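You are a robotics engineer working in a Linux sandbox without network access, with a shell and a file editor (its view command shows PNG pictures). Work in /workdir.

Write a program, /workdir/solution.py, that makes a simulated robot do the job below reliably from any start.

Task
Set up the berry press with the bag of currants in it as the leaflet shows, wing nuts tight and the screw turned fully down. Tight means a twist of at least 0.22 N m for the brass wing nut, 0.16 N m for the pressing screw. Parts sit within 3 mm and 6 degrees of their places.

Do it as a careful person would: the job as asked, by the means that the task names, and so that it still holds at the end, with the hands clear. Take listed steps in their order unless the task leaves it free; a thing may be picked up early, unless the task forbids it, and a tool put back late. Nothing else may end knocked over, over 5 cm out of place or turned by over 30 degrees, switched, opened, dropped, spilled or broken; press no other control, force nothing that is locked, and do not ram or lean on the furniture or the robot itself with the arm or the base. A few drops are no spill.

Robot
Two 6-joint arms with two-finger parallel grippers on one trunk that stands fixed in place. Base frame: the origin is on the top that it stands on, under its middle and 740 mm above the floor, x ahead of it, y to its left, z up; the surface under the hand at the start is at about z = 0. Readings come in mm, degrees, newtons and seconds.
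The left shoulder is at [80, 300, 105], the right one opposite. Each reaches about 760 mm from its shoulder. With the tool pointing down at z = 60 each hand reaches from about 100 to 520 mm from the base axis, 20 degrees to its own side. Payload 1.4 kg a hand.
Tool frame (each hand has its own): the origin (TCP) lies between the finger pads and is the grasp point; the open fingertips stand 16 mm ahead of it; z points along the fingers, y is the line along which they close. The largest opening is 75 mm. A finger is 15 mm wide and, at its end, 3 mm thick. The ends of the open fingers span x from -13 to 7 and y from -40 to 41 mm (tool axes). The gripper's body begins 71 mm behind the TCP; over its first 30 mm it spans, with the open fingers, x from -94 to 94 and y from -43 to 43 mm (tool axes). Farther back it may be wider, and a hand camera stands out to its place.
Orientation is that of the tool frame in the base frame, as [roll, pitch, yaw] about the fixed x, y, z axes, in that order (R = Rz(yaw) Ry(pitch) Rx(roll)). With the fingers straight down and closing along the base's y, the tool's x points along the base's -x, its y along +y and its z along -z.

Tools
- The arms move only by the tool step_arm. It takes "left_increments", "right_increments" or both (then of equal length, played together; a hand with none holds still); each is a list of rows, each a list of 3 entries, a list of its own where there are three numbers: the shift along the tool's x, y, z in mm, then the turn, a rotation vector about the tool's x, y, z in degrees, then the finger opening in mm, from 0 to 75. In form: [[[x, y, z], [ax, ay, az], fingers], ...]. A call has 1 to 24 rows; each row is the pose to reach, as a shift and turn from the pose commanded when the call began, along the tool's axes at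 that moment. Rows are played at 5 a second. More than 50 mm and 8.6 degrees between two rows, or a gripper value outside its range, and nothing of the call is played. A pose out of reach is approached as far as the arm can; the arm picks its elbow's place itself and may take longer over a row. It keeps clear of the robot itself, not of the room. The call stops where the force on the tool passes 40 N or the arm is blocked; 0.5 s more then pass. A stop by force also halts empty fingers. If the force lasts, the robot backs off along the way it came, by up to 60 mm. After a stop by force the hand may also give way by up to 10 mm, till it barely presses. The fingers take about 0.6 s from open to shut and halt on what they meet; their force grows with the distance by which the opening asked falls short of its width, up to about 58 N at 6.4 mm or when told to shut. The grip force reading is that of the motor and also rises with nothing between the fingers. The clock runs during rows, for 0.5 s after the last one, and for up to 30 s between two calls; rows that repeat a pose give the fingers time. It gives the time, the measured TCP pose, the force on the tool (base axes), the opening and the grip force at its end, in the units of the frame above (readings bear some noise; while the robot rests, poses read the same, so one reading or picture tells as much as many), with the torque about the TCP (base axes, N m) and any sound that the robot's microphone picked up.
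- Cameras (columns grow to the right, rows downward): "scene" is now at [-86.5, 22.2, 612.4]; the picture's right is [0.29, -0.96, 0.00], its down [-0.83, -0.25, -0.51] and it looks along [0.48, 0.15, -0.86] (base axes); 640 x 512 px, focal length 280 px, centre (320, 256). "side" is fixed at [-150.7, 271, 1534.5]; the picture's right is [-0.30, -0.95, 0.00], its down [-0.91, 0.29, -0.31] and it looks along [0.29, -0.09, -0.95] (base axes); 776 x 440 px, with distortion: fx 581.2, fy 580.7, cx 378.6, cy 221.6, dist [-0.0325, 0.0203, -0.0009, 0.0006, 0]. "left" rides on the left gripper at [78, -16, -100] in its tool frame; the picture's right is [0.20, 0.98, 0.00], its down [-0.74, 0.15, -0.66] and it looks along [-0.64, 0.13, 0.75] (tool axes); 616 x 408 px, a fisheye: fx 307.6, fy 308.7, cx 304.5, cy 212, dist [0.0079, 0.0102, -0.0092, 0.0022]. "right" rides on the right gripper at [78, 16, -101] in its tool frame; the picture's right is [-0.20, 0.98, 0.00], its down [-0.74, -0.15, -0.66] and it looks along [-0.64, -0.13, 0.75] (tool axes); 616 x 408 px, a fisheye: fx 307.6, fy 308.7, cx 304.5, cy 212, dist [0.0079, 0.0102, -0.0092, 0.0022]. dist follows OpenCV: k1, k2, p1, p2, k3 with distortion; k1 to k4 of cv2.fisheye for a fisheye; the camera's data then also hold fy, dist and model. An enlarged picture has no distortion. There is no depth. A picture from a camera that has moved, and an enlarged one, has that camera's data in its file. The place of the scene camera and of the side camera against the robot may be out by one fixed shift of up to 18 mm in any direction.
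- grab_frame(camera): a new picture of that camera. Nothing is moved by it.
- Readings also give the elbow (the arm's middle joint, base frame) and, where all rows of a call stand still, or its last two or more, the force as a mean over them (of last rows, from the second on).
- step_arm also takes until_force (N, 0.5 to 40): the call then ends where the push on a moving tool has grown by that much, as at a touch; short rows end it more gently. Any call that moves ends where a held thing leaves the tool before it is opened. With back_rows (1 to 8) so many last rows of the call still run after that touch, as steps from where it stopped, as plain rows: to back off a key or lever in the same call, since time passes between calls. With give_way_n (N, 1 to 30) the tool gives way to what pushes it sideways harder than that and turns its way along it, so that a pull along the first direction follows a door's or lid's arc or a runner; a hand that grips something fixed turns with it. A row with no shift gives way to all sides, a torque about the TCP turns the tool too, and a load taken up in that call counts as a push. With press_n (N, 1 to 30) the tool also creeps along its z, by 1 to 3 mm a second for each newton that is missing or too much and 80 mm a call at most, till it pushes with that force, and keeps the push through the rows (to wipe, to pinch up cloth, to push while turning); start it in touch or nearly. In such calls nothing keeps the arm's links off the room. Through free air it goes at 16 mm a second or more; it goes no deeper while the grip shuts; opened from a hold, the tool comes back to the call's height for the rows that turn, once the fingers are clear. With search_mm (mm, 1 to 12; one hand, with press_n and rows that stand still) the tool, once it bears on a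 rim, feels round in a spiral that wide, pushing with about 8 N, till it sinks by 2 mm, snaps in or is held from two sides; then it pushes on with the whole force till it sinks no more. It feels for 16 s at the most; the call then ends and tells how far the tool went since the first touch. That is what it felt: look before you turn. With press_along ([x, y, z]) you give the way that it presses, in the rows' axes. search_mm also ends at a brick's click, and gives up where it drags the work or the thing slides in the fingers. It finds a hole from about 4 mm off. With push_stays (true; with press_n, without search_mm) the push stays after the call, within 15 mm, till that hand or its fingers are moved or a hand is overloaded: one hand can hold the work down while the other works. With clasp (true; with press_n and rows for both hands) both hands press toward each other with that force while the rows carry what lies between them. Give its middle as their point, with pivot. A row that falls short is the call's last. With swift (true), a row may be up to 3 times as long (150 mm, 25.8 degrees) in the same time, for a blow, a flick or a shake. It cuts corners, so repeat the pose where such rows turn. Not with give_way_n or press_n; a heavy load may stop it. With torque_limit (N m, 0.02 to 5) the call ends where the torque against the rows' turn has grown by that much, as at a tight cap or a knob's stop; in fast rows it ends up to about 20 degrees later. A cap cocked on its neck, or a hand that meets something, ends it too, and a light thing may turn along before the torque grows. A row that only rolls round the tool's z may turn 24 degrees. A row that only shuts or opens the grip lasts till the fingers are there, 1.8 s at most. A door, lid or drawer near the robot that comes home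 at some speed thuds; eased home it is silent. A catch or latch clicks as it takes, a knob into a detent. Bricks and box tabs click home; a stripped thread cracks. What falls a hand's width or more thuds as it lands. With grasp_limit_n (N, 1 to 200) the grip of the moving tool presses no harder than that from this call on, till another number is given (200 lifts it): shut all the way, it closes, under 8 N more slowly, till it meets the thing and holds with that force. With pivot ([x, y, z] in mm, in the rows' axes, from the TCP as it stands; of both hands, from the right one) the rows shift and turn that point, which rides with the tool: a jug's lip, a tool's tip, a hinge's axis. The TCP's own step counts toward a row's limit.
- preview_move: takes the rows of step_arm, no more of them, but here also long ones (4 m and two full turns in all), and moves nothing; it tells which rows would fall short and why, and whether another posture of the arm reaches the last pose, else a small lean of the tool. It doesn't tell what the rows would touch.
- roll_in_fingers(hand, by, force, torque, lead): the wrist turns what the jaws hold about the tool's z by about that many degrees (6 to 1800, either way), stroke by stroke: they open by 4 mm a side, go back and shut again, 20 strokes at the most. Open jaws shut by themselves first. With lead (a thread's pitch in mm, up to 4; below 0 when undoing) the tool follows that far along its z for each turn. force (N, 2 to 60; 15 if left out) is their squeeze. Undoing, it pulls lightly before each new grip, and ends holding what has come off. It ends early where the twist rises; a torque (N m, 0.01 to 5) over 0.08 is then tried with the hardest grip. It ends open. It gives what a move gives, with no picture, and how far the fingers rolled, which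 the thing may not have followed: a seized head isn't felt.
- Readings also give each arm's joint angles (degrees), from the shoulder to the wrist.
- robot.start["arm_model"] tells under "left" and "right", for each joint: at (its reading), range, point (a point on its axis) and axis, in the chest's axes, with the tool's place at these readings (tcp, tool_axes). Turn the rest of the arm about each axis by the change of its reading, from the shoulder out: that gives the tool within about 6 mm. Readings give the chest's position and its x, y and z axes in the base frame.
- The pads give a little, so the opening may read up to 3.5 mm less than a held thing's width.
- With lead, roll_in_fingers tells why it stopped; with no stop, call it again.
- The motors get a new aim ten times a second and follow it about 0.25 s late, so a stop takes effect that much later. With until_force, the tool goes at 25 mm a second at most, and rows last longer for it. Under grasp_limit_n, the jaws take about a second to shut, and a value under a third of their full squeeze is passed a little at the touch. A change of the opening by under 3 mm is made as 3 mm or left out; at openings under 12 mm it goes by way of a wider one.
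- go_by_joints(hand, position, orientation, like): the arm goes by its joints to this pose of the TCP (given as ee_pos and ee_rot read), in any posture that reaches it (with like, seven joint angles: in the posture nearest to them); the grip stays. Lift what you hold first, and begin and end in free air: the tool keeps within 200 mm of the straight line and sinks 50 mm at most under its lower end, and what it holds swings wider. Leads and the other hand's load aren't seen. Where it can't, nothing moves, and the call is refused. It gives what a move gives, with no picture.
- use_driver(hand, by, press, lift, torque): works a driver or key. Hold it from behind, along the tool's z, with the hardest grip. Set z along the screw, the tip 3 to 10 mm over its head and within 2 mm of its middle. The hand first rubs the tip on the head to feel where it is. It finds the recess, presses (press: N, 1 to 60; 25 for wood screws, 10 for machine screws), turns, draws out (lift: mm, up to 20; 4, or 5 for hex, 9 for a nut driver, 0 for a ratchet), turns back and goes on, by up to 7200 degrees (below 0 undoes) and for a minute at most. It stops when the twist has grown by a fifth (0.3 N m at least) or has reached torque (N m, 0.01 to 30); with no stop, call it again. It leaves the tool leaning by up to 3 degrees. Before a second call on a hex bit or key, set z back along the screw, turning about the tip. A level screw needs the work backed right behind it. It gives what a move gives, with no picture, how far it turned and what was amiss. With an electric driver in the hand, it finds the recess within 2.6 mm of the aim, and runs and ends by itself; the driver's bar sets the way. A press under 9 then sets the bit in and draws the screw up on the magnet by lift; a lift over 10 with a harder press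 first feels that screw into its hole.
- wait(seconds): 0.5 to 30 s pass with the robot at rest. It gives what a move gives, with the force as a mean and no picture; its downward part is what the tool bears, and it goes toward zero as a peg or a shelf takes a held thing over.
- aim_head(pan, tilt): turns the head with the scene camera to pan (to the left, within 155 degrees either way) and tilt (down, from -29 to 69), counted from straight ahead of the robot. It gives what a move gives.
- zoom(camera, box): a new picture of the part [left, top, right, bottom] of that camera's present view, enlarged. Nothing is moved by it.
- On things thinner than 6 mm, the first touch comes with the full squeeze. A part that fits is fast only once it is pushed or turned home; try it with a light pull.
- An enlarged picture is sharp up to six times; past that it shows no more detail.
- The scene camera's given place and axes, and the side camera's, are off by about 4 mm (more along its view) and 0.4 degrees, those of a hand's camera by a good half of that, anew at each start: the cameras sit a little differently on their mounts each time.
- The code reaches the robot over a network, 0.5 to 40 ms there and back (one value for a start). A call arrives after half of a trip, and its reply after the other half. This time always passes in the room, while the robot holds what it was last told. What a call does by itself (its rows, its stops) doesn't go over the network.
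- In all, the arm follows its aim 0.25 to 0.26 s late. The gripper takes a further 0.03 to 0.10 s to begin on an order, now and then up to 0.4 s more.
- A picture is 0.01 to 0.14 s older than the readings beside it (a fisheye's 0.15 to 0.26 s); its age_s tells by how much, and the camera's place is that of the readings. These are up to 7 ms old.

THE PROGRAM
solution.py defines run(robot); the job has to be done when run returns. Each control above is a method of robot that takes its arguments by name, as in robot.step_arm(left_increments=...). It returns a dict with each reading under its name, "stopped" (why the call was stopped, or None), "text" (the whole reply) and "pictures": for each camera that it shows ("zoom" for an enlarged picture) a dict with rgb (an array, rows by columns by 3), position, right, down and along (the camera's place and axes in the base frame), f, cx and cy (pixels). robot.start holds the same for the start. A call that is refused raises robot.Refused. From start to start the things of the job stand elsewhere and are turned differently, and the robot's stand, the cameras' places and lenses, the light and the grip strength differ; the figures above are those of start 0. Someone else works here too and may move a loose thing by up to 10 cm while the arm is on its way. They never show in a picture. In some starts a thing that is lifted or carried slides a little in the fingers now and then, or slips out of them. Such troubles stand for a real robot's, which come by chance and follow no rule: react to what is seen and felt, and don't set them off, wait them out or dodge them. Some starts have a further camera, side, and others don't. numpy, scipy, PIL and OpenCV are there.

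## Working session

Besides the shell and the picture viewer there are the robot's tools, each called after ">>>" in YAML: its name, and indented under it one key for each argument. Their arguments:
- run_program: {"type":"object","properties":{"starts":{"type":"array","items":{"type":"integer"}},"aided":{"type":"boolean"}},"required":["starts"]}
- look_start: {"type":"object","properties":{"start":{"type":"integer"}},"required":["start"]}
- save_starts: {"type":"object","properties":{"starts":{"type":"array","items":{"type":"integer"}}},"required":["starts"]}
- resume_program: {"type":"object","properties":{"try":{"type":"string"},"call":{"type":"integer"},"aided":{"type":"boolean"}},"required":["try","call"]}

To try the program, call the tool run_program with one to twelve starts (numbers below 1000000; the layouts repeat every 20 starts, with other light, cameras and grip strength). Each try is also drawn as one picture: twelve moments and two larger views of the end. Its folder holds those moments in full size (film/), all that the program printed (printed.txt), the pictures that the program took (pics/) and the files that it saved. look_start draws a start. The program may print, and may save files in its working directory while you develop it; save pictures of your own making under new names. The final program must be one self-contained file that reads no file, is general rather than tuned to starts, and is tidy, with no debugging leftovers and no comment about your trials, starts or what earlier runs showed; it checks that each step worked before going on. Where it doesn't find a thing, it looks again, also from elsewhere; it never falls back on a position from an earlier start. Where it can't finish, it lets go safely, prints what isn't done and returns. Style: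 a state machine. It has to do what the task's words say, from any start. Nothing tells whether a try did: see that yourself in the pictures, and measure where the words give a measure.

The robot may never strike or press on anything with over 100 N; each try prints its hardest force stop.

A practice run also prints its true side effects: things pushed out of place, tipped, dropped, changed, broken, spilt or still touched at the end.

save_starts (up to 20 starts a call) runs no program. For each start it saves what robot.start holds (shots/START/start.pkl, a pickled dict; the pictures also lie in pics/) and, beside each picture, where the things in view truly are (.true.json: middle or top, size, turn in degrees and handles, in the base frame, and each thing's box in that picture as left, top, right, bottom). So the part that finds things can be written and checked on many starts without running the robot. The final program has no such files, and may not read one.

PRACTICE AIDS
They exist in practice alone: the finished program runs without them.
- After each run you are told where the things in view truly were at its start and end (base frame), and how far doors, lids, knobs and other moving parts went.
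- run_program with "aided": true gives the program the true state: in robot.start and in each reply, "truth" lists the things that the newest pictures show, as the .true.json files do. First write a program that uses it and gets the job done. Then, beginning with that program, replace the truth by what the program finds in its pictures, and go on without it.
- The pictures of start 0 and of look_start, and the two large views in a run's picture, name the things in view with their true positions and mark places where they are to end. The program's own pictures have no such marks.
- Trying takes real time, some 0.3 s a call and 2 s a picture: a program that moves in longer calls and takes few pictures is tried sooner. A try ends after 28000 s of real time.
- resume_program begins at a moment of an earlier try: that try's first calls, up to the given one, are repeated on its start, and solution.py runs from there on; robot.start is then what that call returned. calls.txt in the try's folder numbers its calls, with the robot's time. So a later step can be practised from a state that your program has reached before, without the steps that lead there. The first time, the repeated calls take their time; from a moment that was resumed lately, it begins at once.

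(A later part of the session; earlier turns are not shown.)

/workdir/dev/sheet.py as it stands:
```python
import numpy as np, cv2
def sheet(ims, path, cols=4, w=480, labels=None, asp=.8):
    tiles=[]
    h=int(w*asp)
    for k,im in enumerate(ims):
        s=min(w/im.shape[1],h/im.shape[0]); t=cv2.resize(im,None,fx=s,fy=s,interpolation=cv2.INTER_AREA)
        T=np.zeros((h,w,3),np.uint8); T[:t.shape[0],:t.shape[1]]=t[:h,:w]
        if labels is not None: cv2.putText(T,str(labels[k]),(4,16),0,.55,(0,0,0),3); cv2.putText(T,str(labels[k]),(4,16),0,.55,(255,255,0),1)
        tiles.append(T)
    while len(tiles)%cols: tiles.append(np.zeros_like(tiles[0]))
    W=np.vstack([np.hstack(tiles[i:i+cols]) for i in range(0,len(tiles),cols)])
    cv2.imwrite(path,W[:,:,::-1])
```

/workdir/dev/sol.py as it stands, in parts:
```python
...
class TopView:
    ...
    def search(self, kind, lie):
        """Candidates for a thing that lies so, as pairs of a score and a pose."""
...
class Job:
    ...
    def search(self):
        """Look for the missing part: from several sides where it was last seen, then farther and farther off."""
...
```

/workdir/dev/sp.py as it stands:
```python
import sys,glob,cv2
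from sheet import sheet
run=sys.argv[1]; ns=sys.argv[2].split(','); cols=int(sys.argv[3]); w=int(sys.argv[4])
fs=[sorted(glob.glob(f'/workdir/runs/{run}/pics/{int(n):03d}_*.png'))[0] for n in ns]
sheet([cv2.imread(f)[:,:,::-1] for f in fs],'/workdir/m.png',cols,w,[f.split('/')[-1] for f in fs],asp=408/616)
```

View /workdir/m.png

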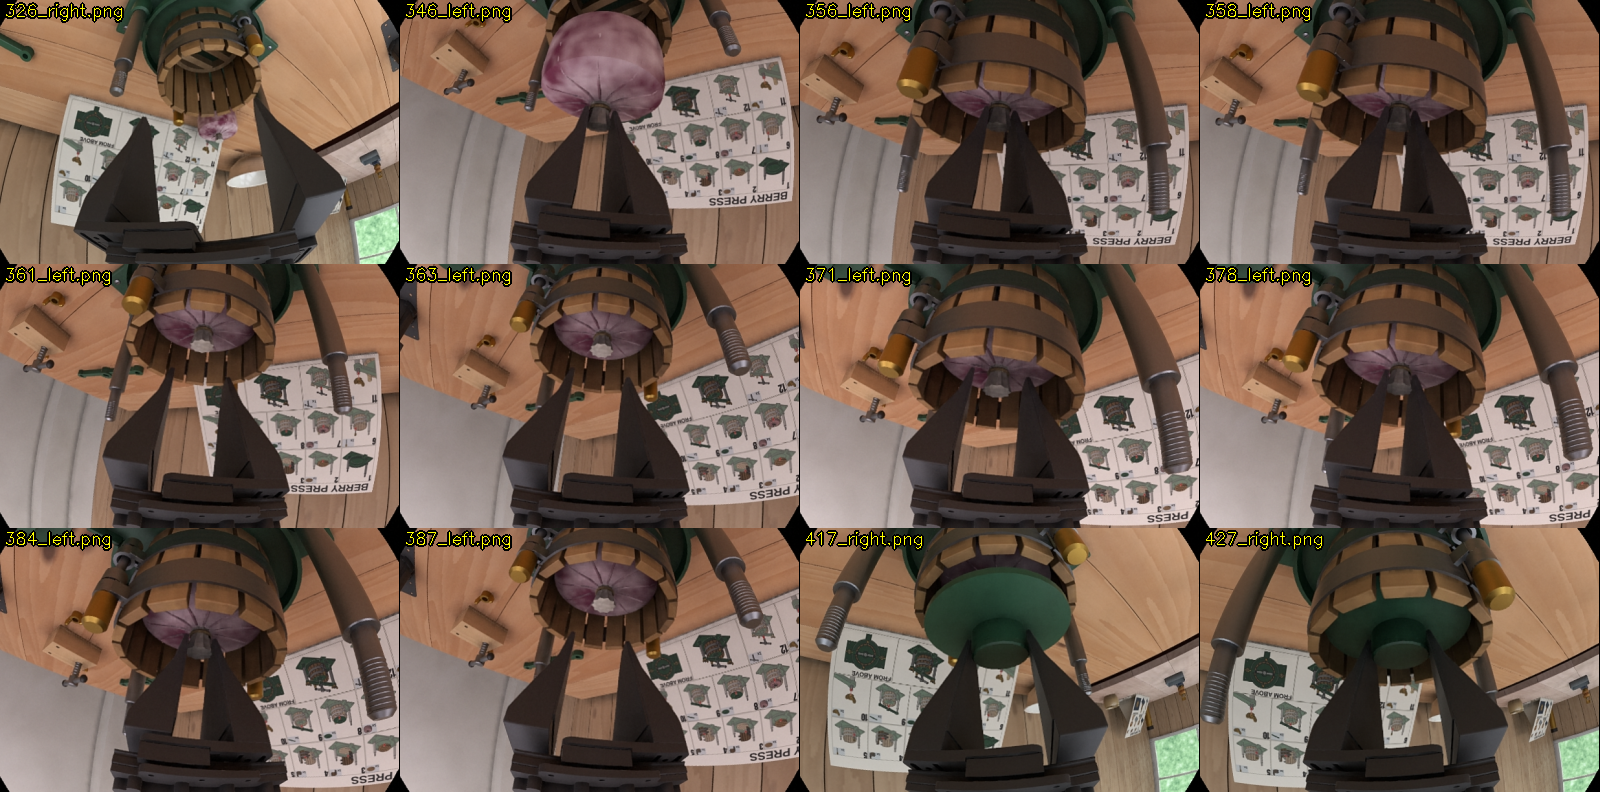

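```bash
cd /workdir/dev && cat > fin.py <<'E'
import sys,glob,re,numpy as np
a,b=int(sys.argv[1]),int(sys.argv[2])
for f in sorted(glob.glob('/workdir/runs/0*_start*/log.txt')):
    n=int(f.split('/')[-2][:3])
    if not a<=n<=b: continue
    L=open(f).read().split('\n'); out=[]
    if not any('| screw' in l or '| left nut' in l for l in L): continue
    for name in ('bag','disc'):
        seq=[]
        for i,l in enumerate(L):
            if re.search(rf'== check \| {name} ',l):
                for m in L[i+1:i+12]:
                    if '==' in m: break
                    r=re.search(rf'see . {name} OK.*\| press (\S+) (\S+) (\S+) (\S+) (\S+)',m)
                    if r: seq.append(f'({r[1]},{r[2]})')
        out.append(name+' '+''.join(seq))
    for name in ('pin 1','pin 2'):
        r=[re.search(rf'see . {name} OK.*\| press (\S+) (\S+) (\S+) (\S+) (\S+)',m) for m in L]; r=[x for x in r if x]
        if r: out.append(f'p({abs(float(r[-1][1]))-72:.1f},{r[-1][2]})')
    print(f.split('/')[-2][4:],*out)
E
python3 fin.py 46 56
```

```text
start91 bag  disc (1.2,1.0) p(-1.7,1.1) p(0.6,-0.1)
start94 bag (0.5,-1.1) disc (1.7,-1.0) p(-2.2,-0.3) p(0.7,1.6)
start95 bag (-0.4,-1.1) disc (0.0,-0.0) p(-1.2,0.1) p(-0.3,-0.3)
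start96 bag (0.9,0.2) disc (1.6,-0.7) p(-0.3,1.0) p(0.1,-0.2)
start97 bag (0.6,0.3) disc (-0.4,0.4) p(0.5,0.3) p(-1.2,1.3)
start98 bag (0.9,-0.3) disc (-0.3,0.2) p(-0.1,-0.0) p(-0.3,-0.7)
start99 bag (1.0,-1.0) disc (1.0,-1.0) p(-0.1,0.4) p(0.5,-2.1)
start100 bag (-0.4,-0.1) disc (-2.4,0.5)(1.8,-0.3) p(0.5,-1.0) p(-1.0,-1.4)
start102 bag (0.1,-1.0) disc (1.4,1.0) p(-0.7,-0.5) p(-0.9,0.7)
start103 bag (1.9,-1.5)(0.3,-0.7) disc (1.6,-0.6) p(0.2,-0.7) p(0.2,0.8)
start104 bag (0.3,-0.0) disc (-1.2,0.2) p(0.9,0.5) p(-1.9,0.5)
start105 bag (0.0,-1.4) disc (-1.0,0.5) p(-1.0,-0.1) p(-0.7,0.6)
start106 bag (-0.4,0.4) disc (0.8,0.3) p(-0.4,0.2) p(0.3,0.6)
start107 bag (1.6,-0.2) disc (-0.1,-0.1) p(-0.7,-1.9) p(-0.2,0.4)
start108 bag (0.4,-0.3) disc (-0.5,0.8) p(-0.8,-0.0) p(0.1,-1.0)
start109 bag (0.1,-0.2) disc (-0.9,-0.7) p(0.1,-1.5) p(-1.2,0.2)
start110 bag (-2.4,2.0)(-0.0,-0.0) disc (-0.4,0.7) p(-0.7,-0.1) p(-0.3,0.7)
start111 bag (-0.1,1.3) disc (-1.2,-1.4) p(0.1,0.7) p(0.0,1.3)
start111 bag  disc  p(0.5,0.7) p(-0.4,1.2)
start112 bag (0.6,0.1) disc (1.2,-1.4) p(-1.0,0.4) p(-0.3,0.0)
start113 bag (0.2,0.8) disc (0.3,1.8) p(-0.7,1.1) p(0.4,2.2)
start114 bag (0.5,-0.7) disc (-0.2,-0.3) p(0.3,-1.7) p(0.1,1.5)
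start115 bag (1.1,1.2) disc (-1.4,-1.0) p(0.6,1.4) p(-0.7,-0.4)
start116 bag (1.2,-0.5) disc (2.1,-0.5) p(-0.5,0.5) p(0.0,-0.5)
start117 bag (-0.6,0.1) disc (0.4,0.1) p(0.4,0.3) p(-0.7,2.0)
start115 bag  disc  p(0.7,1.8) p(-0.3,-0.5)
start115 bag (1.0,1.2) disc (-0.9,0.5) p(-1.2,-0.1) p(0.3,-0.5)
start118 bag (1.9,-0.6) disc (0.3,0.3) p(-0.4,0.2) p(-0.4,-0.1)
start119 bag (-0.0,0.1) disc (0.0,-0.3) p(0.1,0.3) p(-0.5,0.9)
start120 bag (0.8,-0.2) disc (1.3,0.6) p(-0.9,0.1) p(0.4,0.8)
start121 bag (-0.3,-0.3) disc (0.2,0.8) p(-0.9,0.1) p(0.3,0.6)
start122 bag (0.9,-0.7) disc (0.9,-0.7) p(0.4,-0.7) p(-1.6,-0.2)
```

>>> run_program:
  starts: [135,136,137,138]

```text
start 135: the program ran to its end; ended at 1118 s after 731 calls; force stops 0; side effects: none; picture: runs/059_start135/film.png
truly, at the start (base frame, mm): wooden drain grid middle [453.0, 297.0, 8.0], turned -113.0 degrees; stave basket half middle [134.0, -136.0, 45.0], turned 101.0 degrees; stave basket half middle [262.0, 251.0, 45.0], turned -27.0 degrees; brass-headed pin middle [153.0, -523.0, 47.0], turned -63.0 degrees; brass-headed pin middle [179.0, -573.0, 47.0], turned -63.0 degrees; tied bag of currants middle [448.0, 89.0, 37.0], turned -101.0 degrees; green pressing disc middle [276.0, -376.0, 14.0], turned 101.0 degrees; green yoke middle [460.0, -286.0, 9.0], turned 81.0 degrees; brass wing nut middle [545.0, -388.0, 11.0], turned -114.0 degrees; brass wing nut middle [502.0, -68.0, 11.0], turned 50.0 degrees; pressing screw middle [490.0, -479.0, 10.0], turned 9.0 degrees; must basin middle [690.0, 330.0, 43.0], turned -90.0 degrees; berry press leaflet middle [699.0, -176.0, 133.0], turned -88.0 degrees; pin holder middle [200.0, -531.0, 20.0], turned -63.0 degrees
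truly, at the end (base frame, mm): wooden drain grid middle [351.0, -150.0, 38.0], turned 90.0 degrees; stave basket half middle [350.0, -177.0, 81.0], turned 90.0 degrees; stave basket half middle [351.0, -125.0, 81.0], turned -90.0 degrees; brass-headed pin middle [422.0, -151.0, 94.0], turned 18.0 degrees; brass-headed pin middle [278.0, -150.0, 94.0], turned 29.0 degrees; tied bag of currants middle [350.0, -150.0, 83.0], turned -113.0 degrees; green pressing disc middle [351.0, -150.0, 112.0], turned 175.0 degrees; green yoke middle [350.0, -150.0, 153.0], turned 90.0 degrees; brass wing nut middle [350.0, -50.0, 169.0], turned -139.0 degrees; brass wing nut middle [350.0, -250.0, 169.0], turned -26.0 degrees; pressing screw middle [350.0, -150.0, 170.0], turned 74.0 degrees; pin holder middle [200.0, -531.0, 20.0], turned -64.0 degrees
The press is set up.

start 136: the program ran to its end; ended at 1203 s after 879 calls; force stops 0; side effects: none; picture: runs/059_start136/film.png
truly, at the start (base frame, mm): wooden drain grid middle [496.0, 114.0, 8.0], turned -16.0 degrees; stave basket half middle [170.0, 106.0, 45.0], turned -127.0 degrees; stave basket half middle [319.0, 269.0, 45.0], turned -61.0 degrees; brass-headed pin middle [270.0, -369.0, 47.0], turned -108.0 degrees; brass-headed pin middle [252.0, -422.0, 47.0], turned -108.0 degrees; tied bag of currants middle [514.0, -37.0, 37.0], turned 104.0 degrees; green pressing disc middle [185.0, -113.0, 14.0], turned 16.0 degrees; green yoke middle [495.0, -471.0, 9.0], turned -24.0 degrees; brass wing nut middle [520.0, -267.0, 11.0], turned 73.0 degrees; brass wing nut middle [165.0, -361.0, 11.0], turned -90.0 degrees; pressing screw middle [270.0, -255.0, 10.0], turned 174.0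 degrees; pin holder middle [297.0, -408.0, 20.0], turned -108.0 degrees; must basin middle [690.0, 430.0, 43.0], turned -90.0 degrees; berry press leaflet middle [704.0, -39.0, 133.0], turned -92.0 degrees
truly, at the end (base frame, mm): wooden drain grid middle [349.0, -49.0, 38.0], turned -89.0 degrees; stave basket half middle [350.0, -75.0, 81.0], turned 90.0 degrees; stave basket half middle [349.0, -23.0, 81.0], turned -89.0 degrees; brass-headed pin middle [422.0, -49.0, 94.0], turned -60.0 degrees; brass-headed pin middle [278.0, -50.0, 94.0], turned -47.0 degrees; tied bag of currants middle [351.0, -50.0, 83.0], turned 110.0 degrees; green pressing disc middle [351.0, -50.0, 112.0], turned 46.0 degrees; green yoke middle [350.0, -51.0, 153.0], turned 90.0 degrees; brass wing nut middle [350.0, 50.0, 169.0], turned 38.0 degrees; brass wing nut middle [350.0, -150.0, 169.0], turned 20.0 degrees; pressing screw middle [350.0, -51.0, 170.0], turned 75.0 degrees
The press is set up.

start 137: the program ran to its end; ended at 1621 s after 1003 calls; force stops 0; side effects: berry nut is still touched; picture: runs/059_start137/film.png
truly, at the start (base frame, mm): wooden drain grid middle [453.0, 608.0, 8.0], turned -165.0 degrees; stave basket half middle [257.0, 413.0, 45.0], turned -101.0 degrees; stave basket half middle [177.0, 573.0, 45.0], turned 31.0 degrees; brass-headed pin middle [281.0, -122.0, 47.0], turned -88.0 degrees; brass-headed pin middle [283.0, -178.0, 47.0], turned -88.0 degrees; tied bag of currants middle [513.0, 381.0, 37.0], turned -86.0 degrees; green pressing disc middle [144.0, 83.0, 14.0], turned 2.0 degrees; green yoke middle [478.0, 45.0, 9.0], turned -121.0 degrees; brass wing nut middle [324.0, -18.0, 11.0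], turned 102.0 degrees; brass wing nut middle [335.0, -314.0, 11.0], turned -104.0 degrees; pressing screw middle [418.0, -190.0, 10.0], turned 106.0 degrees; pin holder middle [320.0, -149.0, 20.0], turned -88.0 degrees
truly, at the end (base frame, mm): wooden drain grid middle [349.0, 200.0, 38.0], turned 90.0 degrees; stave basket half middle [349.0, 174.0, 81.0], turned 89.0 degrees; stave basket half middle [350.0, 227.0, 81.0], turned -90.0 degrees; brass-headed pin middle [278.0, 201.0, 94.0], turned -37.0 degrees; brass-headed pin middle [422.0, 200.0, 94.0], turned -29.0 degrees; tied bag of currants middle [349.0, 201.0, 83.0], turned -115.0 degrees; green pressing disc middle [351.0, 200.0, 112.0], turned 62.0 degrees; green yoke middle [350.0, 199.0, 153.0], turned -90.0 degrees; brass wing nut middle [350.0, 300.0, 169.0], turned 176.0 degrees; brass wing nut middle [-227.0, 713.0, 155.0], turned 32.0 degrees; pressing screw middle [418.0, -190.0, 10.0], turned 106.0 degrees
front pin: the pin does not go into its place
disc: the left arm was stopped: stopped in row 5 (left hand): the held thing left the tool; the commanded pose is now the measured one
disc: the disc does not go into its place
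right nut: the fingers shut to 4 mm, not on the nut
right nut: the nut does not go into its place
right nut: the nut has slipped out of the fingers
right nut: the nut has slipped out of the fingers
right nut: the fingers shut to 0 mm, not on the nut
right nut: the fingers shut to 21 mm, not on the nut
right nut: the right arm was stopped: stopped in row 13 (right hand): the held thing left the tool; the commanded pose is now the measured one
right nut: the left arm was stopped: stopped in row 4 (left hand): the held thing left the tool; the commanded pose is now the measured one
right nut: the nut is not to be seen in the fingers
right nut: the fingers shut to 11 mm, not on the nut
Not done: right nut, screw

start 138: the program ran to its end; ended at 1218 s after 861 calls; force stops 0; side effects: none; picture: runs/059_start138/film.png
truly, at the start (base frame, mm): wooden drain grid middle [437.0, 581.0, 8.0], turned -64.0 degrees; stave basket half middle [261.0, 304.0, 45.0], turned 157.0 degrees; stave basket half middle [244.0, 563.0, 45.0], turned -158.0 degrees; brass-headed pin middle [270.0, -199.0, 47.0], turned -74.0 degrees; brass-headed pin middle [286.0, -253.0, 47.0], turned -74.0 degrees; tied bag of currants middle [453.0, 422.0, 37.0], turned -72.0 degrees; green pressing disc middle [134.0, 120.0, 14.0], turned 145.0 degrees; green yoke middle [526.0, -183.0, 9.0], turned 17.0 degrees; brass wing nut middle [89.0, -49.0, 11.0], turned -72.0 degrees; brass wing nut middle [474.0, 275.0, 11.0], turned -149.0 degrees; pressing screw middle [498.0, -47.0, 10.0], turned 104.0 degrees; pin holder middle [315.0, -216.0, 20.0], turned -74.0 degrees; berry press leaflet middle [706.0, 221.0, 133.0], turned -87.0 degrees
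truly, at the end (base frame, mm): wooden drain grid middle [350.0, 150.0, 38.0], turned -89.0 degrees; stave basket half middle [349.0, 125.0, 81.0], turned 90.0 degrees; stave basket half middle [350.0, 177.0, 81.0], turned -90.0 degrees; brass-headed pin middle [278.0, 151.0, 94.0], turned -39.0 degrees; brass-headed pin middle [421.0, 151.0, 94.0], turned -15.0 degrees; tied bag of currants middle [350.0, 150.0, 83.0], turned -115.0 degrees; green pressing disc middle [349.0, 150.0, 112.0], turned -172.0 degrees; green yoke middle [350.0, 149.0, 153.0], turned 90.0 degrees; brass wing nut middle [350.0, 50.0, 169.0], turned -146.0 degrees; brass wing nut middle [350.0, 250.0, 169.0], turned -113.0 degrees; pressing screw middle [350.0, 149.0, 170.0], turned 133.0 degrees
The press is set up.
```

>>> run_program:
  starts: [139,140,141,142]

```text
start 139: the program ran to its end; ended at 1086 s after 771 calls; force stops 0; side effects: none; picture: runs/060_start139/film.png
truly, at the start (base frame, mm): wooden drain grid middle [351.0, 345.0, 8.0], turned 18.0 degrees; stave basket half middle [325.0, 136.0, 45.0], turned 58.0 degrees; stave basket half middle [148.0, 74.0, 45.0], turned 178.0 degrees; brass-headed pin middle [309.0, -334.0, 47.0], turned -103.0 degrees; brass-headed pin middle [296.0, -389.0, 47.0], turned -103.0 degrees; tied bag of currants middle [501.0, 163.0, 37.0], turned -133.0 degrees; green pressing disc middle [151.0, -83.0, 14.0], turned 81.0 degrees; green yoke middle [441.0, -364.0, 9.0], turned -87.0 degrees; brass wing nut middle [555.0, -18.0, 11.0], turned 43.0 degrees; brass wing nut middle [223.0, -253.0, 11.0], turned -149.0 degrees; pressing screw middle [511.0, -159.0, 10.0], turned -36.0 degrees; pin holder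 middle [340.0, -370.0, 20.0], turned -103.0 degrees; must basin middle [690.0, 430.0, 43.0], turned -90.0 degrees; berry press leaflet middle [704.0, -66.0, 133.0], turned -90.0 degrees
truly, at the end (base frame, mm): wooden drain grid middle [350.0, -50.0, 38.0], turned -90.0 degrees; stave basket half middle [351.0, -77.0, 81.0], turned 90.0 degrees; stave basket half middle [350.0, -24.0, 81.0], turned -89.0 degrees; brass-headed pin middle [423.0, -49.0, 94.0], turned -105.0 degrees; brass-headed pin middle [278.0, -51.0, 94.0], turned -46.0 degrees; tied bag of currants middle [350.0, -50.0, 83.0], turned -163.0 degrees; green pressing disc middle [351.0, -51.0, 112.0], turned 113.0 degrees; green yoke middle [350.0, -50.0, 153.0], turned -90.0 degrees; brass wing nut middle [350.0, 50.0, 169.0], turned 55.0 degrees; brass wing nut middle [350.0, -150.0, 169.0], turned -68.0 degrees; pressing screw middle [350.0, -50.0, 170.0], turned 74.0 degrees
bag: the left arm was stopped: stopped in row 4 (left hand): the held thing left the tool; the commanded pose is now the measured one
The press is set up.

start 140: the program ran to its end; ended at 1205 s after 821 calls; force stops 0; side effects: none; picture: runs/060_start140/film.png
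truly, at the start (base frame, mm): wooden drain grid middle [413.0, 452.0, 8.0], turned -98.0 degrees; stave basket half middle [258.0, 351.0, 45.0], turned 93.0 degrees; stave basket half middle [253.0, 495.0, 45.0], turned 85.0 degrees; brass-headed pin middle [248.0, -223.0, 47.0], turned -80.0 degrees; brass-headed pin middle [258.0, -279.0, 47.0], turned -80.0 degrees; tied bag of currants middle [484.0, 250.0, 37.0], turned 4.0 degrees; green pressing disc middle [298.0, -83.0, 14.0], turned 94.0 degrees; green yoke middle [535.0, -211.0, 9.0], turned -88.0 degrees; brass wing nut middle [68.0, -123.0, 11.0], turned 105.0 degrees; brass wing nut middle [414.0, -279.0, 11.0], turned 6.0 degrees; pressing screw middle [510.0, -7.0, 10.0], turned -31.0 degrees; pin holder middle [291.0, -245.0, 20.0], turned -80.0 degrees; berry press leaflet middle [703.0, 104.0, 133.0], turned -90.0 degrees
truly, at the end (base frame, mm): wooden drain grid middle [350.0, 151.0, 38.0], turned 90.0 degrees; stave basket half middle [350.0, 125.0, 81.0], turned 90.0 degrees; stave basket half middle [350.0, 177.0, 81.0], turned -90.0 degrees; brass-headed pin middle [278.0, 151.0, 94.0], turned -45.0 degrees; brass-headed pin middle [422.0, 150.0, 94.0], turned 0.0 degrees; tied bag of currants middle [350.0, 151.0, 83.0], turned 6.0 degrees; green pressing disc middle [351.0, 151.0, 112.0], turned 126.0 degrees; green yoke middle [350.0, 150.0, 153.0], turned -90.0 degrees; brass wing nut middle [350.0, 250.0, 169.0], turned -112.0 degrees; brass wing nut middle [350.0, 50.0, 169.0], turned 6.0 degrees; pressing screw middle [350.0, 150.0, 170.0], turned 102.0 degrees
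The press is set up.

start 141: the program ran to its end; ended at 1147 s after 761 calls; force stops 0; side effects: none; picture: runs/060_start141/film.png
truly, at the start (base frame, mm): wooden drain grid middle [420.0, 304.0, 8.0], turned 31.0 degrees; stave basket half middle [144.0, 147.0, 45.0], turned 106.0 degrees; stave basket half middle [402.0, 134.0, 45.0], turned -75.0 degrees; brass-headed pin middle [223.0, -505.0, 47.0], turned -54.0 degrees; brass-headed pin middle [256.0, -550.0, 47.0], turned -54.0 degrees; tied bag of currants middle [443.0, -2.0, 37.0], turned 99.0 degrees; green pressing disc middle [216.0, -331.0, 14.0], turned -101.0 degrees; green yoke middle [412.0, -374.0, 9.0], turned -76.0 degrees; brass wing nut middle [184.0, -67.0, 11.0], turned -86.0 degrees; brass wing nut middle [144.0, -160.0, 11.0], turned -130.0 degrees; pressing screw middle [208.0, -235.0, 11.0], turned 177.0 degrees; berry press leaflet middle [627.0, -193.0, 133.0], turned -92.0 degrees; pin holder middle [270.0, -505.0, 20.0], turned -54.0 degrees; must basin middle [640.0, 380.0, 43.0], turned -90.0 degrees
truly, at the end (base frame, mm): wooden drain grid middle [299.0, -100.0, 38.0], turned -90.0 degrees; stave basket half middle [300.0, -126.0, 81.0], turned 89.0 degrees; stave basket half middle [300.0, -74.0, 81.0], turned -90.0 degrees; brass-headed pin middle [228.0, -100.0, 94.0], turned 45.0 degrees; brass-headed pin middle [372.0, -100.0, 94.0], turned 0.0 degrees; tied bag of currants middle [300.0, -100.0, 83.0], turned 92.0 degrees; green pressing disc middle [300.0, -101.0, 112.0], turned -54.0 degrees; green yoke middle [300.0, -99.0, 153.0], turned 90.0 degrees; brass wing nut middle [300.0, -200.0, 169.0], turned -74.0 degrees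; brass wing nut middle [300.0, 0.0, 169.0], turned -50.0 degrees; pressing screw middle [300.0, -99.0, 170.0], turned -26.0 degrees
The press is set up.

start 142: the program ran to its end; ended at 1107 s after 773 calls; force stops 0; side effects: none; picture: runs/060_start142/film.png
truly, at the start (base frame, mm): wooden drain grid middle [334.0, 645.0, 8.0], turned 158.0 degrees; stave basket half middle [243.0, 478.0, 45.0], turned 40.0 degrees; stave basket half middle [166.0, 630.0, 45.0], turned 80.0 degrees; brass-headed pin middle [240.0, -79.0, 47.0], turned -97.0 degrees; brass-headed pin middle [233.0, -134.0, 47.0], turned -97.0 degrees; tied bag of currants middle [518.0, 316.0, 37.0], turned -81.0 degrees; green pressing disc middle [288.0, 42.0, 14.0], turned -19.0 degrees; green yoke middle [418.0, -200.0, 9.0], turned -99.0 degrees; brass wing nut middle [558.0, 195.0, 11.0], turned 147.0 degrees; brass wing nut middle [554.0, -49.0, 11.0], turned -153.0 degrees; pressing screw middle [238.0, -254.0, 10.0], turned 8.0 degrees; pin holder middle [275.0, -111.0, 20.0], turned -97.0 degrees; berry press leaflet middle [716.0, 249.0, 133.0], turned -90.0 degrees
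truly, at the end (base frame, mm): wooden drain grid middle [350.0, 251.0, 38.0], turned 89.0 degrees; stave basket half middle [350.0, 277.0, 81.0], turned -90.0 degrees; stave basket half middle [350.0, 224.0, 81.0], turned 89.0 degrees; brass-headed pin middle [422.0, 250.0, 94.0], turned -32.0 degrees; brass-headed pin middle [278.0, 251.0, 94.0], turned -44.0 degrees; tied bag of currants middle [351.0, 251.0, 83.0], turned -64.0 degrees; green pressing disc middle [351.0, 250.0, 112.0], turned 9.0 degrees; green yoke middle [350.0, 249.0, 153.0], turned -90.0 degrees; brass wing nut middle [350.0, 350.0, 169.0], turned 159.0 degrees; brass wing nut middle [350.0, 150.0, 169.0], turned -128.0 degrees; pressing screw middle [350.0, 249.0, 170.0], turned 129.0 degrees
The press is set up.
```

```bash
cd /workdir/runs/059_start137 && ls pics | grep png | awk -F_ '$1>=690' | tr '\n' ' '; cmp solution.py /workdir/solution.py && echo same; ls /workdir/runs | tail -3
```

```text
1001_left.png 1007_zoom.png 1010_right.png 1014_right.png 1016_right.png 1021_left.png 1023_left.png 1025_left.png 1028_left.png 1030_left.png 1031_left.png 1034_left.png 1036_left.png 1042_zoom.png 1045_right.png 1047_right.png 1049_right.png 1055_left.png 1057_left.png 1059_left.png 691_right.png 696_left.png 699_zoom.png 702_right.png 706_zoom.png 708_left.png 710_zoom.png 713_right.png 715_right.png 717_right.png 719_right.png 721_right.png 723_right.png 725_right.png 727_right.png 729_right.png 736_right.png 738_right.png 740_right.png 742_right.png 744_right.png 746_right.png 748_right.png 750_right.png 752_right.png 754_right.png 760_zoom.png 765_right.png 767_right.png 770_right.png 772_right.png 774_right.png 781_right.png 783_right.png 785_right.png 787_right.png 793_left.png 795_left.png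 797_left.png 800_left.png 802_left.png 804_left.png 810_left.png 812_left.png 814_left.png 816_left.png 818_left.png 820_left.png 822_left.png 832_left.png 834_left.png 836_left.png 838_left.png 842_right.png 844_right.png 846_right.png 848_right.png 851_right.png 853_right.png 856_right.png 863_scene.png 864_zoom.png 868_right.png 870_right.png 872_right.png 874_right.png 876_right.png 878_right.png 881_right.png 888_left.png 890_left.png 893_left.png 895_left.png 898_left.png 900_left.png 902_left.png 905_left.png 907_left.png 909_left.png 918_right.png 920_right.png 923_right.png 925_right.png 930_left.png 932_left.png 934_left.png 938_left.png 940_left.png 942_left.png 947_left.png 949_left.png 952_zoom.png 955_left.png 957_left.png 962_right.png 966_left.png 971_right.png 974_zoom.png 977_left.png 979_left.png 981_left.png 983_left.png 985_left.png 987_left.png 989_left.png 991_left.png 993_left.png 996_left.png 999_left.png same
060_start140
060_start141
060_start142
```

View /workdir/runs/059_start137/film.png

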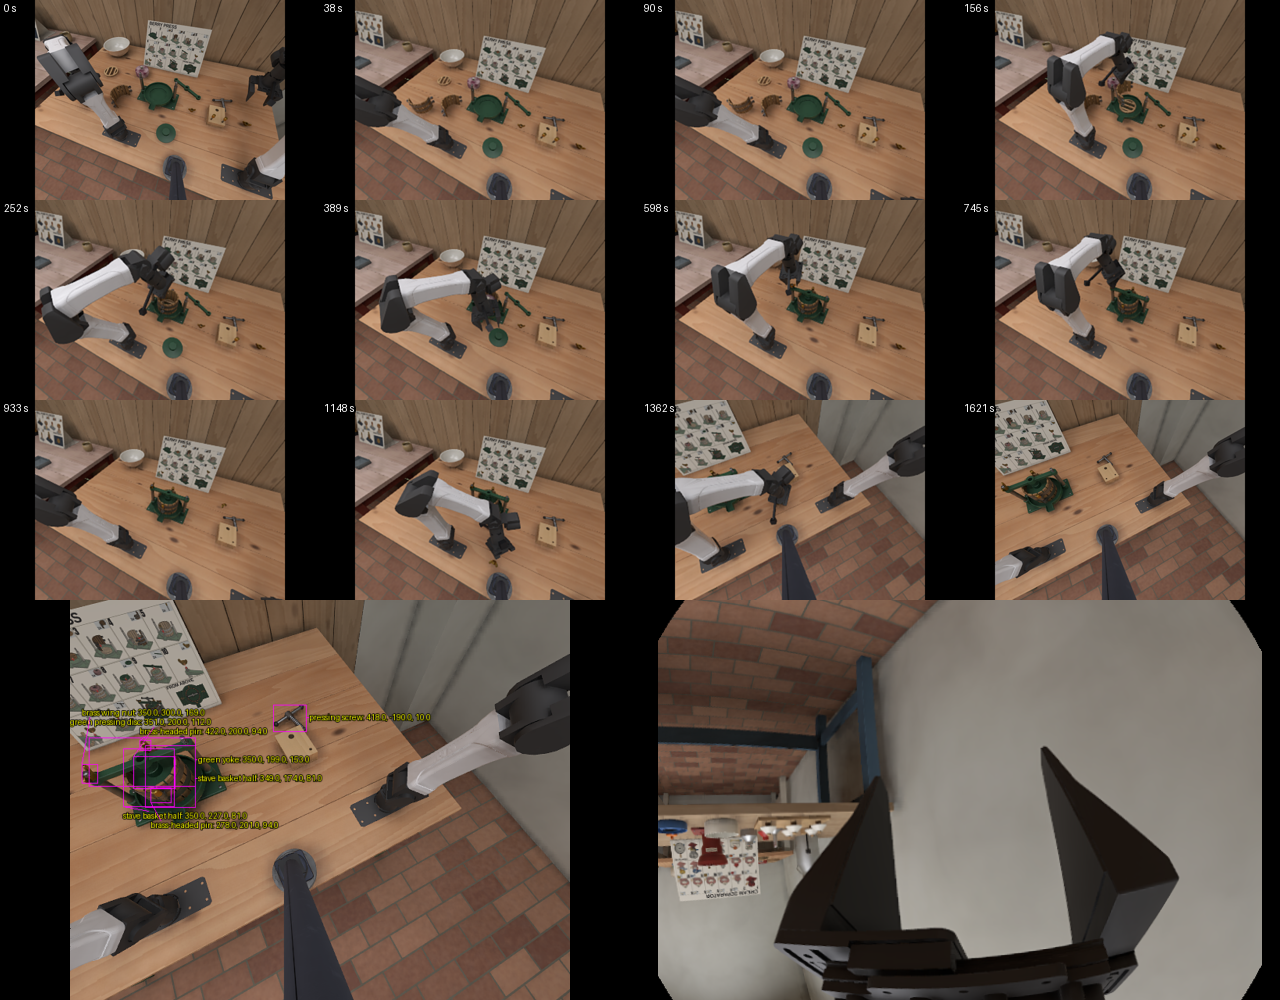

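```bash
cd /workdir/dev && sed -i 's/{int(n):03d}_/{int(n):03d}_/' sp.py && ls /workdir/runs/059_start137/pics | grep png | awk -F_ '$1>=640 && $1<=700' | tr '\n' ' '; python3 sp.py 059_start137 677,683,689,691,702,713,717,723,729,736,742,754,765,772,774,781,787,793,800,804 4 400
```

```text
640_zoom.png 642_right.png 644_right.png 646_right.png 649_right.png 651_right.png 653_right.png 655_right.png 657_right.png 659_right.png 661_right.png 665_right.png 667_right.png 676_left.png 679_zoom.png 682_left.png 685_left.png 691_right.png 696_left.png 699_zoom.png Traceback (most recent call last):
  File "/workdir/dev/sp.py", line 4, in <module>
    fs=[sorted(glob.glob(f'/workdir/runs/{run}/pics/{int(n):03d}_*.png'))[0] for n in ns]
        ~~~~~~~~~~~~~~~~~~~~~~~~~~~~~~~~~~~~~~~~~~~~~~~~~~~~~~~~~~~~~~~~~^^^
IndexError: list index out of range
```

```bash
cd /workdir/dev && python3 sp.py 059_start137 640,644,649,655,661,665,667,676,679,682,691,702,713,717,723,729,736,742,754,765,772,774,781,787 4 400
```

```text
(no output)
```

View /workdir/m.png

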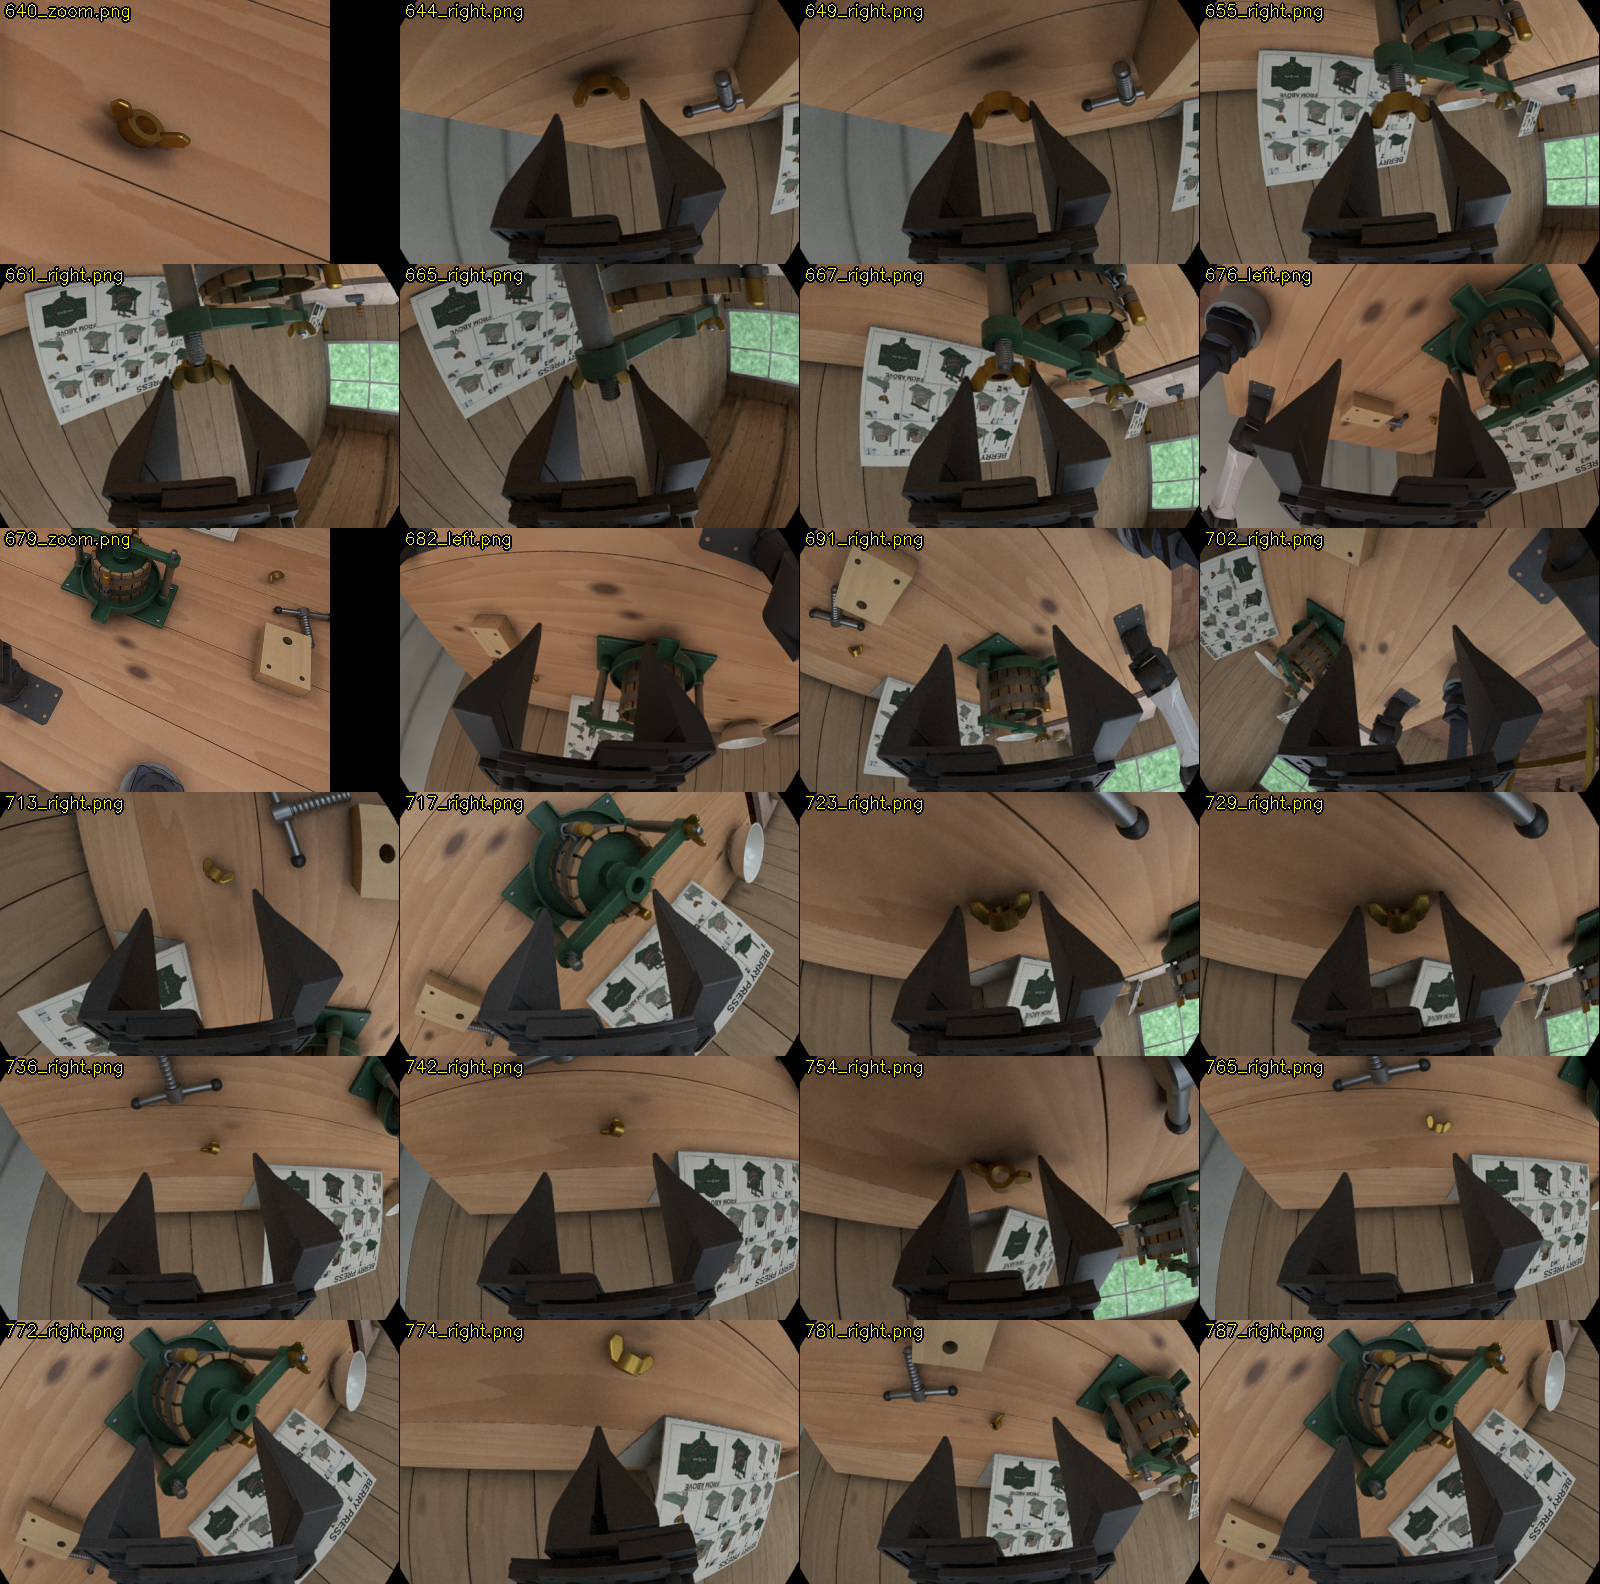

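```bash
cd /workdir/dev && ls /workdir/runs/059_start137/pics | grep png | awk -F_ '$1>=600 && $1<=640' | tr '\n' ' '; grep -n "def nut" -A62 src/*.py | head -120; grep -n "banned" src/[a-h]*.py
```

```text
600_left.png 606_left.png 613_left.png 625_left.png 629_right.png 631_right.png 633_right.png 640_zoom.png src/b_shapes.py:141:def nut_solids():
src/b_shapes.py-142-    wing = [(x, y, z) for x, z in ((9, 0.5), (20.9, 11.9), (20.5, 19.5), (15.3, 22), (9, 11.5)) for y in (-2.2, 2.2)]
src/b_shapes.py-143-    return [tube(6.1, 10.5, 0, 12)] + [hull(wing, end) for end in turn(Z, [0, 180])]
src/b_shapes.py-144-
src/b_shapes.py-145-
src/b_shapes.py-146-def screw_solids():
src/b_shapes.py-147-    return [lathe([(0, 0), (5.3, 0), (6.7, 1.4), (6.7, 68.1), (11.9, 68.1), (11.9, 86), (0, 86)]),
src/b_shapes.py-148-            tube(0, 5.9, -52.4, 52.4, shift(z=BAR_HEIGHT) @ turn(Y, 90)),
src/b_shapes.py-149-            ball(8.2, shift(52.4, 0, BAR_HEIGHT)), ball(8.2, shift(-52.4, 0, BAR_HEIGHT))]
src/b_shapes.py-150-
src/b_shapes.py-151-
src/b_shapes.py-152-def holder_solids():
src/b_shapes.py-153-    holes = [tube(0, radius, -0.2, 0.1, shift(*hole[:2, 3], HOLDER_TOP))
src/b_shapes.py-154-             for radius, hole in ((8.5, SCREW_HOLE), (4.35, PIN_HOLES[0]), (4.35, PIN_HOLES[1]))]
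src/b_shapes.py-155-    return [box((-41.7, 41.7), (-54.7, 54.7), (0, HOLDER_TOP))] + holes
src/b_shapes.py-156-
src/b_shapes.py-157-
src/b_shapes.py-158-def foot_solids():
src/b_shapes.py-159-    outline = [(sx * x, sy * y, z) for x, y in ((35.2, 93.5), (29, 99.7))
src/b_shapes.py-160-               for sx in (1, -1) for sy in (1, -1) for z in (-0.1, 0)]
src/b_shapes.py-161-    return [hull(outline)] + [tube(0, 2.8, -0.05, 0.05, shift(x, y), 12) for x in (20, -20) for y in (50, 90, -50, -90)]
src/b_shapes.py-162-
src/b_shapes.py-163-
src/b_shapes.py-164-def leaflet_solids():
src/b_shapes.py-165-    return [hull([(x, y, z) for x, z in ((0, 0), (3, 0), (140, 265), (143, 264)) for y in (-210, 210)])]
src/b_shapes.py-166-
src/b_shapes.py-167-
src/b_shapes.py-168-@cache
src/b_shapes.py-169-def gripper_shape(gap):
src/b_shapes.py-170-    """The fingers and the gripper's body, a little larger than they are."""
src/b_shapes.py-171-    finger = [(12, -1, 18), (-9, -1, 18), (11, 5, 18), (-9, 5, 18), (11, 22, -42), (-55, 24, -42), (-64, -1, -45),
src/b_shapes.py-172-              (11, -1, -68), (11, 31, -68), (-70, 31, -68), (-70, -1, -68)]
src/b_shapes.py-173-    return Shape([hull((np.array(finger) + (0, gap / 2, 0)) * (1, side, 1)) for side in (1, -1)]
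src/b_shapes.py-174-                 + [box((-90, 16), (-65, 65), (-100, -64))])
src/b_shapes.py-175-
src/b_shapes.py-176-
src/b_shapes.py-177-COLOURS = ("green", "purple", "brass", "dark", "steel", "pale")
src/b_shapes.py-178-
src/b_shapes.py-179-
src/b_shapes.py-180-@dataclass(frozen=True, eq=False)
src/b_shapes.py-181-class Kind:
src/b_shapes.py-182-    """A sort of thing: its shape, its colour and the turn that leaves it the same (0: any).
src/b_shapes.py-183-
src/b_shapes.py-184-    Its rests are the turns in which it can lie or be let go on the table, from the usual one to the most upset.
src/b_shapes.py-185-    Its likenesses are the turns about its axis in which it can be mistaken for itself.
src/b_shapes.py-186-    Above the height of its head it is of brass. Tilted by more than the most tilt, it is the same as tilted less.
src/b_shapes.py-187-    """
src/b_shapes.py-188-    shape: Shape
src/b_shapes.py-189-    colour: str
src/b_shapes.py-190-    period: int
src/b_shapes.py-191-    rests: tuple = (HERE,)
src/b_shapes.py-192-    squeeze: float = 60
src/b_shapes.py-193-    clarity: float = 1
src/b_shapes.py-194-    likenesses: tuple = ()
src/b_shapes.py-195-    head: float = np.inf
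src/b_shapes.py-196-    most_tilt: float = 180
src/b_shapes.py-197-
src/b_shapes.py-198-    def colours(self, points):
src/b_shapes.py-199-        return np.where(points[..., 2] > self.head, COLOURS.index("brass"), COLOURS.index(self.colour or "dark"))
src/b_shapes.py-200-
src/b_shapes.py-201-    def looks_like(self, other):
src/b_shapes.py-202-        return np.isin(self.colours(self.shape.corners), other.colours(other.shape.corners)).any()
src/b_shapes.py-203-
--
src/e_planner.py:98:def nut_grasps():
src/e_planner.py-99-    """By the hub, across the wings of a nut that lies on its side, roughly, and across the wings of an upright one."""
src/e_planner.py-100-    nut = KINDS["nut"]
src/e_planner.py-101-    for skew in (-24, 0, 24):
src/e_planner.py-102-        yield from family(shift(z=2) @ turn(Z, skew), 21, 9, (skew / 24) ** 2, round=True)
src/e_planner.py-103-    for roll, way in itertools.product(NUT_ROLLS, BOTH_WAYS):
src/e_planner.py-104-        on_side = shift(z=11.5) @ turn(Z, -roll) @ turn(X, -90) @ shift(z=-9.5) @ way
src/e_planner.py-105-        yield from family(on_side, 42 * np.cos(np.radians(roll)), 7, 2, STEEP_LEANS, round=True, rise=0)
src/e_planner.py-106-    for rest, way in itertools.product(turn(X, [90, 130]), turn(Z, [*range(-60, 61, 30), *range(120, 241, 30)])):
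src/e_planner.py-107-        frame = inv(nut.lying(rest)) @ way @ shift(z=2.5)
src/e_planner.py-108-        points = apply(inv(frame), nut.shape.cloud(2))
src/e_planner.py-109-        span = points[abs(points[:, 0]) < 11, 1]
src/e_planner.py-110-        yield from family(frame @ shift(y=(span.min() + span.max()) / 2), np.ptp(span), 6, 6, (-16, 8, 32), rough=True)
src/e_planner.py-111-    yield from family(shift(z=6) @ ACROSS, 43, 7, 1.5)
src/e_planner.py-112-
src/e_planner.py-113-
src/e_planner.py-114-def screw_grasps():
src/e_planner.py-115-    """By the head, by the spindle, and by either arm of the bar."""
src/e_planner.py-116-    yield from family(shift(z=71), 23.8, 8, round=True)
src/e_planner.py-117-    spindle = shift(z=43) @ BESIDE @ turn(Z, 180)
src/e_planner.py-118-    yield from family(spindle, 13.4, 8, 0.5, (40, 32, 24, 16, 0, -12), round=True, rise=0)
src/e_planner.py-119-    for along, way in itertools.product((28, -28), turn(Z, [0, 180])):
src/e_planner.py-120-        yield from family(shift(along, -5, BAR_HEIGHT) @ turn(X, -90) @ way, 11.8, 8, 2, (0, 16, 32), round=True)
src/e_planner.py-121-
src/e_planner.py-122-
src/e_planner.py-123-GRASPS = {"grid": grid_grasps, "half": half_grasps, "pin": pin_grasps, "bag": bag_grasps, "disc": disc_grasps,
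src/e_planner.py-124-          "yoke": yoke_grasps, "nut": nut_grasps, "screw": screw_grasps}
src/e_planner.py-125-
src/e_planner.py-126-
src/e_planner.py-127-@cache
src/e_planner.py-128-def grasps_of(kind):
src/e_planner.py-129-    """The grasps of a kind of thing in which the open fingers are clear of it, but for those that its symmetry adds."""
src/e_planner.py-130-    surface = cKDTree(KINDS[kind].shape.cloud(2))
src/e_planner.py-131-
src/e_planner.py-132-    def clear(grasp):
src/e_planner.py-133-        balls = arm_balls("left", round(grasp.opening))[6]
src/e_planner.py-134-        return (surface.query(apply(grasp.tool, balls[:, :3]))[0] > balls[:, 3] + 1).all()
src/e_planner.py-135-
src/e_planner.py-136-    return list(filter(clear, GRASPS[kind]()))
src/e_planner.py-137-
src/e_planner.py-138-
src/e_planner.py-139-def symmetries(kind):
src/e_planner.py-140-    return turn(Z, np.arange(0, 360, kind.period or 15))
src/e_planner.py-141-
src/e_planner.py-142-
src/e_planner.py-143-class Room:
src/e_planner.py-144-    """What one arm has to keep clear of: the things, the mast, the table, itself and the other arm, parked."""
src/e_planner.py-145-    FAR = 25
src/e_planner.py-146-
src/e_planner.py-147-    def __init__(self, belief, hand, without=(), above_all=False):
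src/e_planner.py-148-        self.belief, self.hand = belief, hand
src/e_planner.py-149-        self.floor = TALLEST_PART if belief.missing and above_all else -2
src/e_planner.py-150-        clouds = [MAST.cloud(8), TRUNK.cloud(8)]
src/e_planner.py-151-        for name in belief.places:
src/e_planner.py-152-            if name not in without and belief.places[name].parent not in SIDE:
src/e_planner.py-153-                shape = kind_of(name).shape
src/e_planner.py:326:def plan_move(belief, name, tracks, in_place, banned, slack):
src/e_planner.py:341:    for hand, grasp in banned:
```

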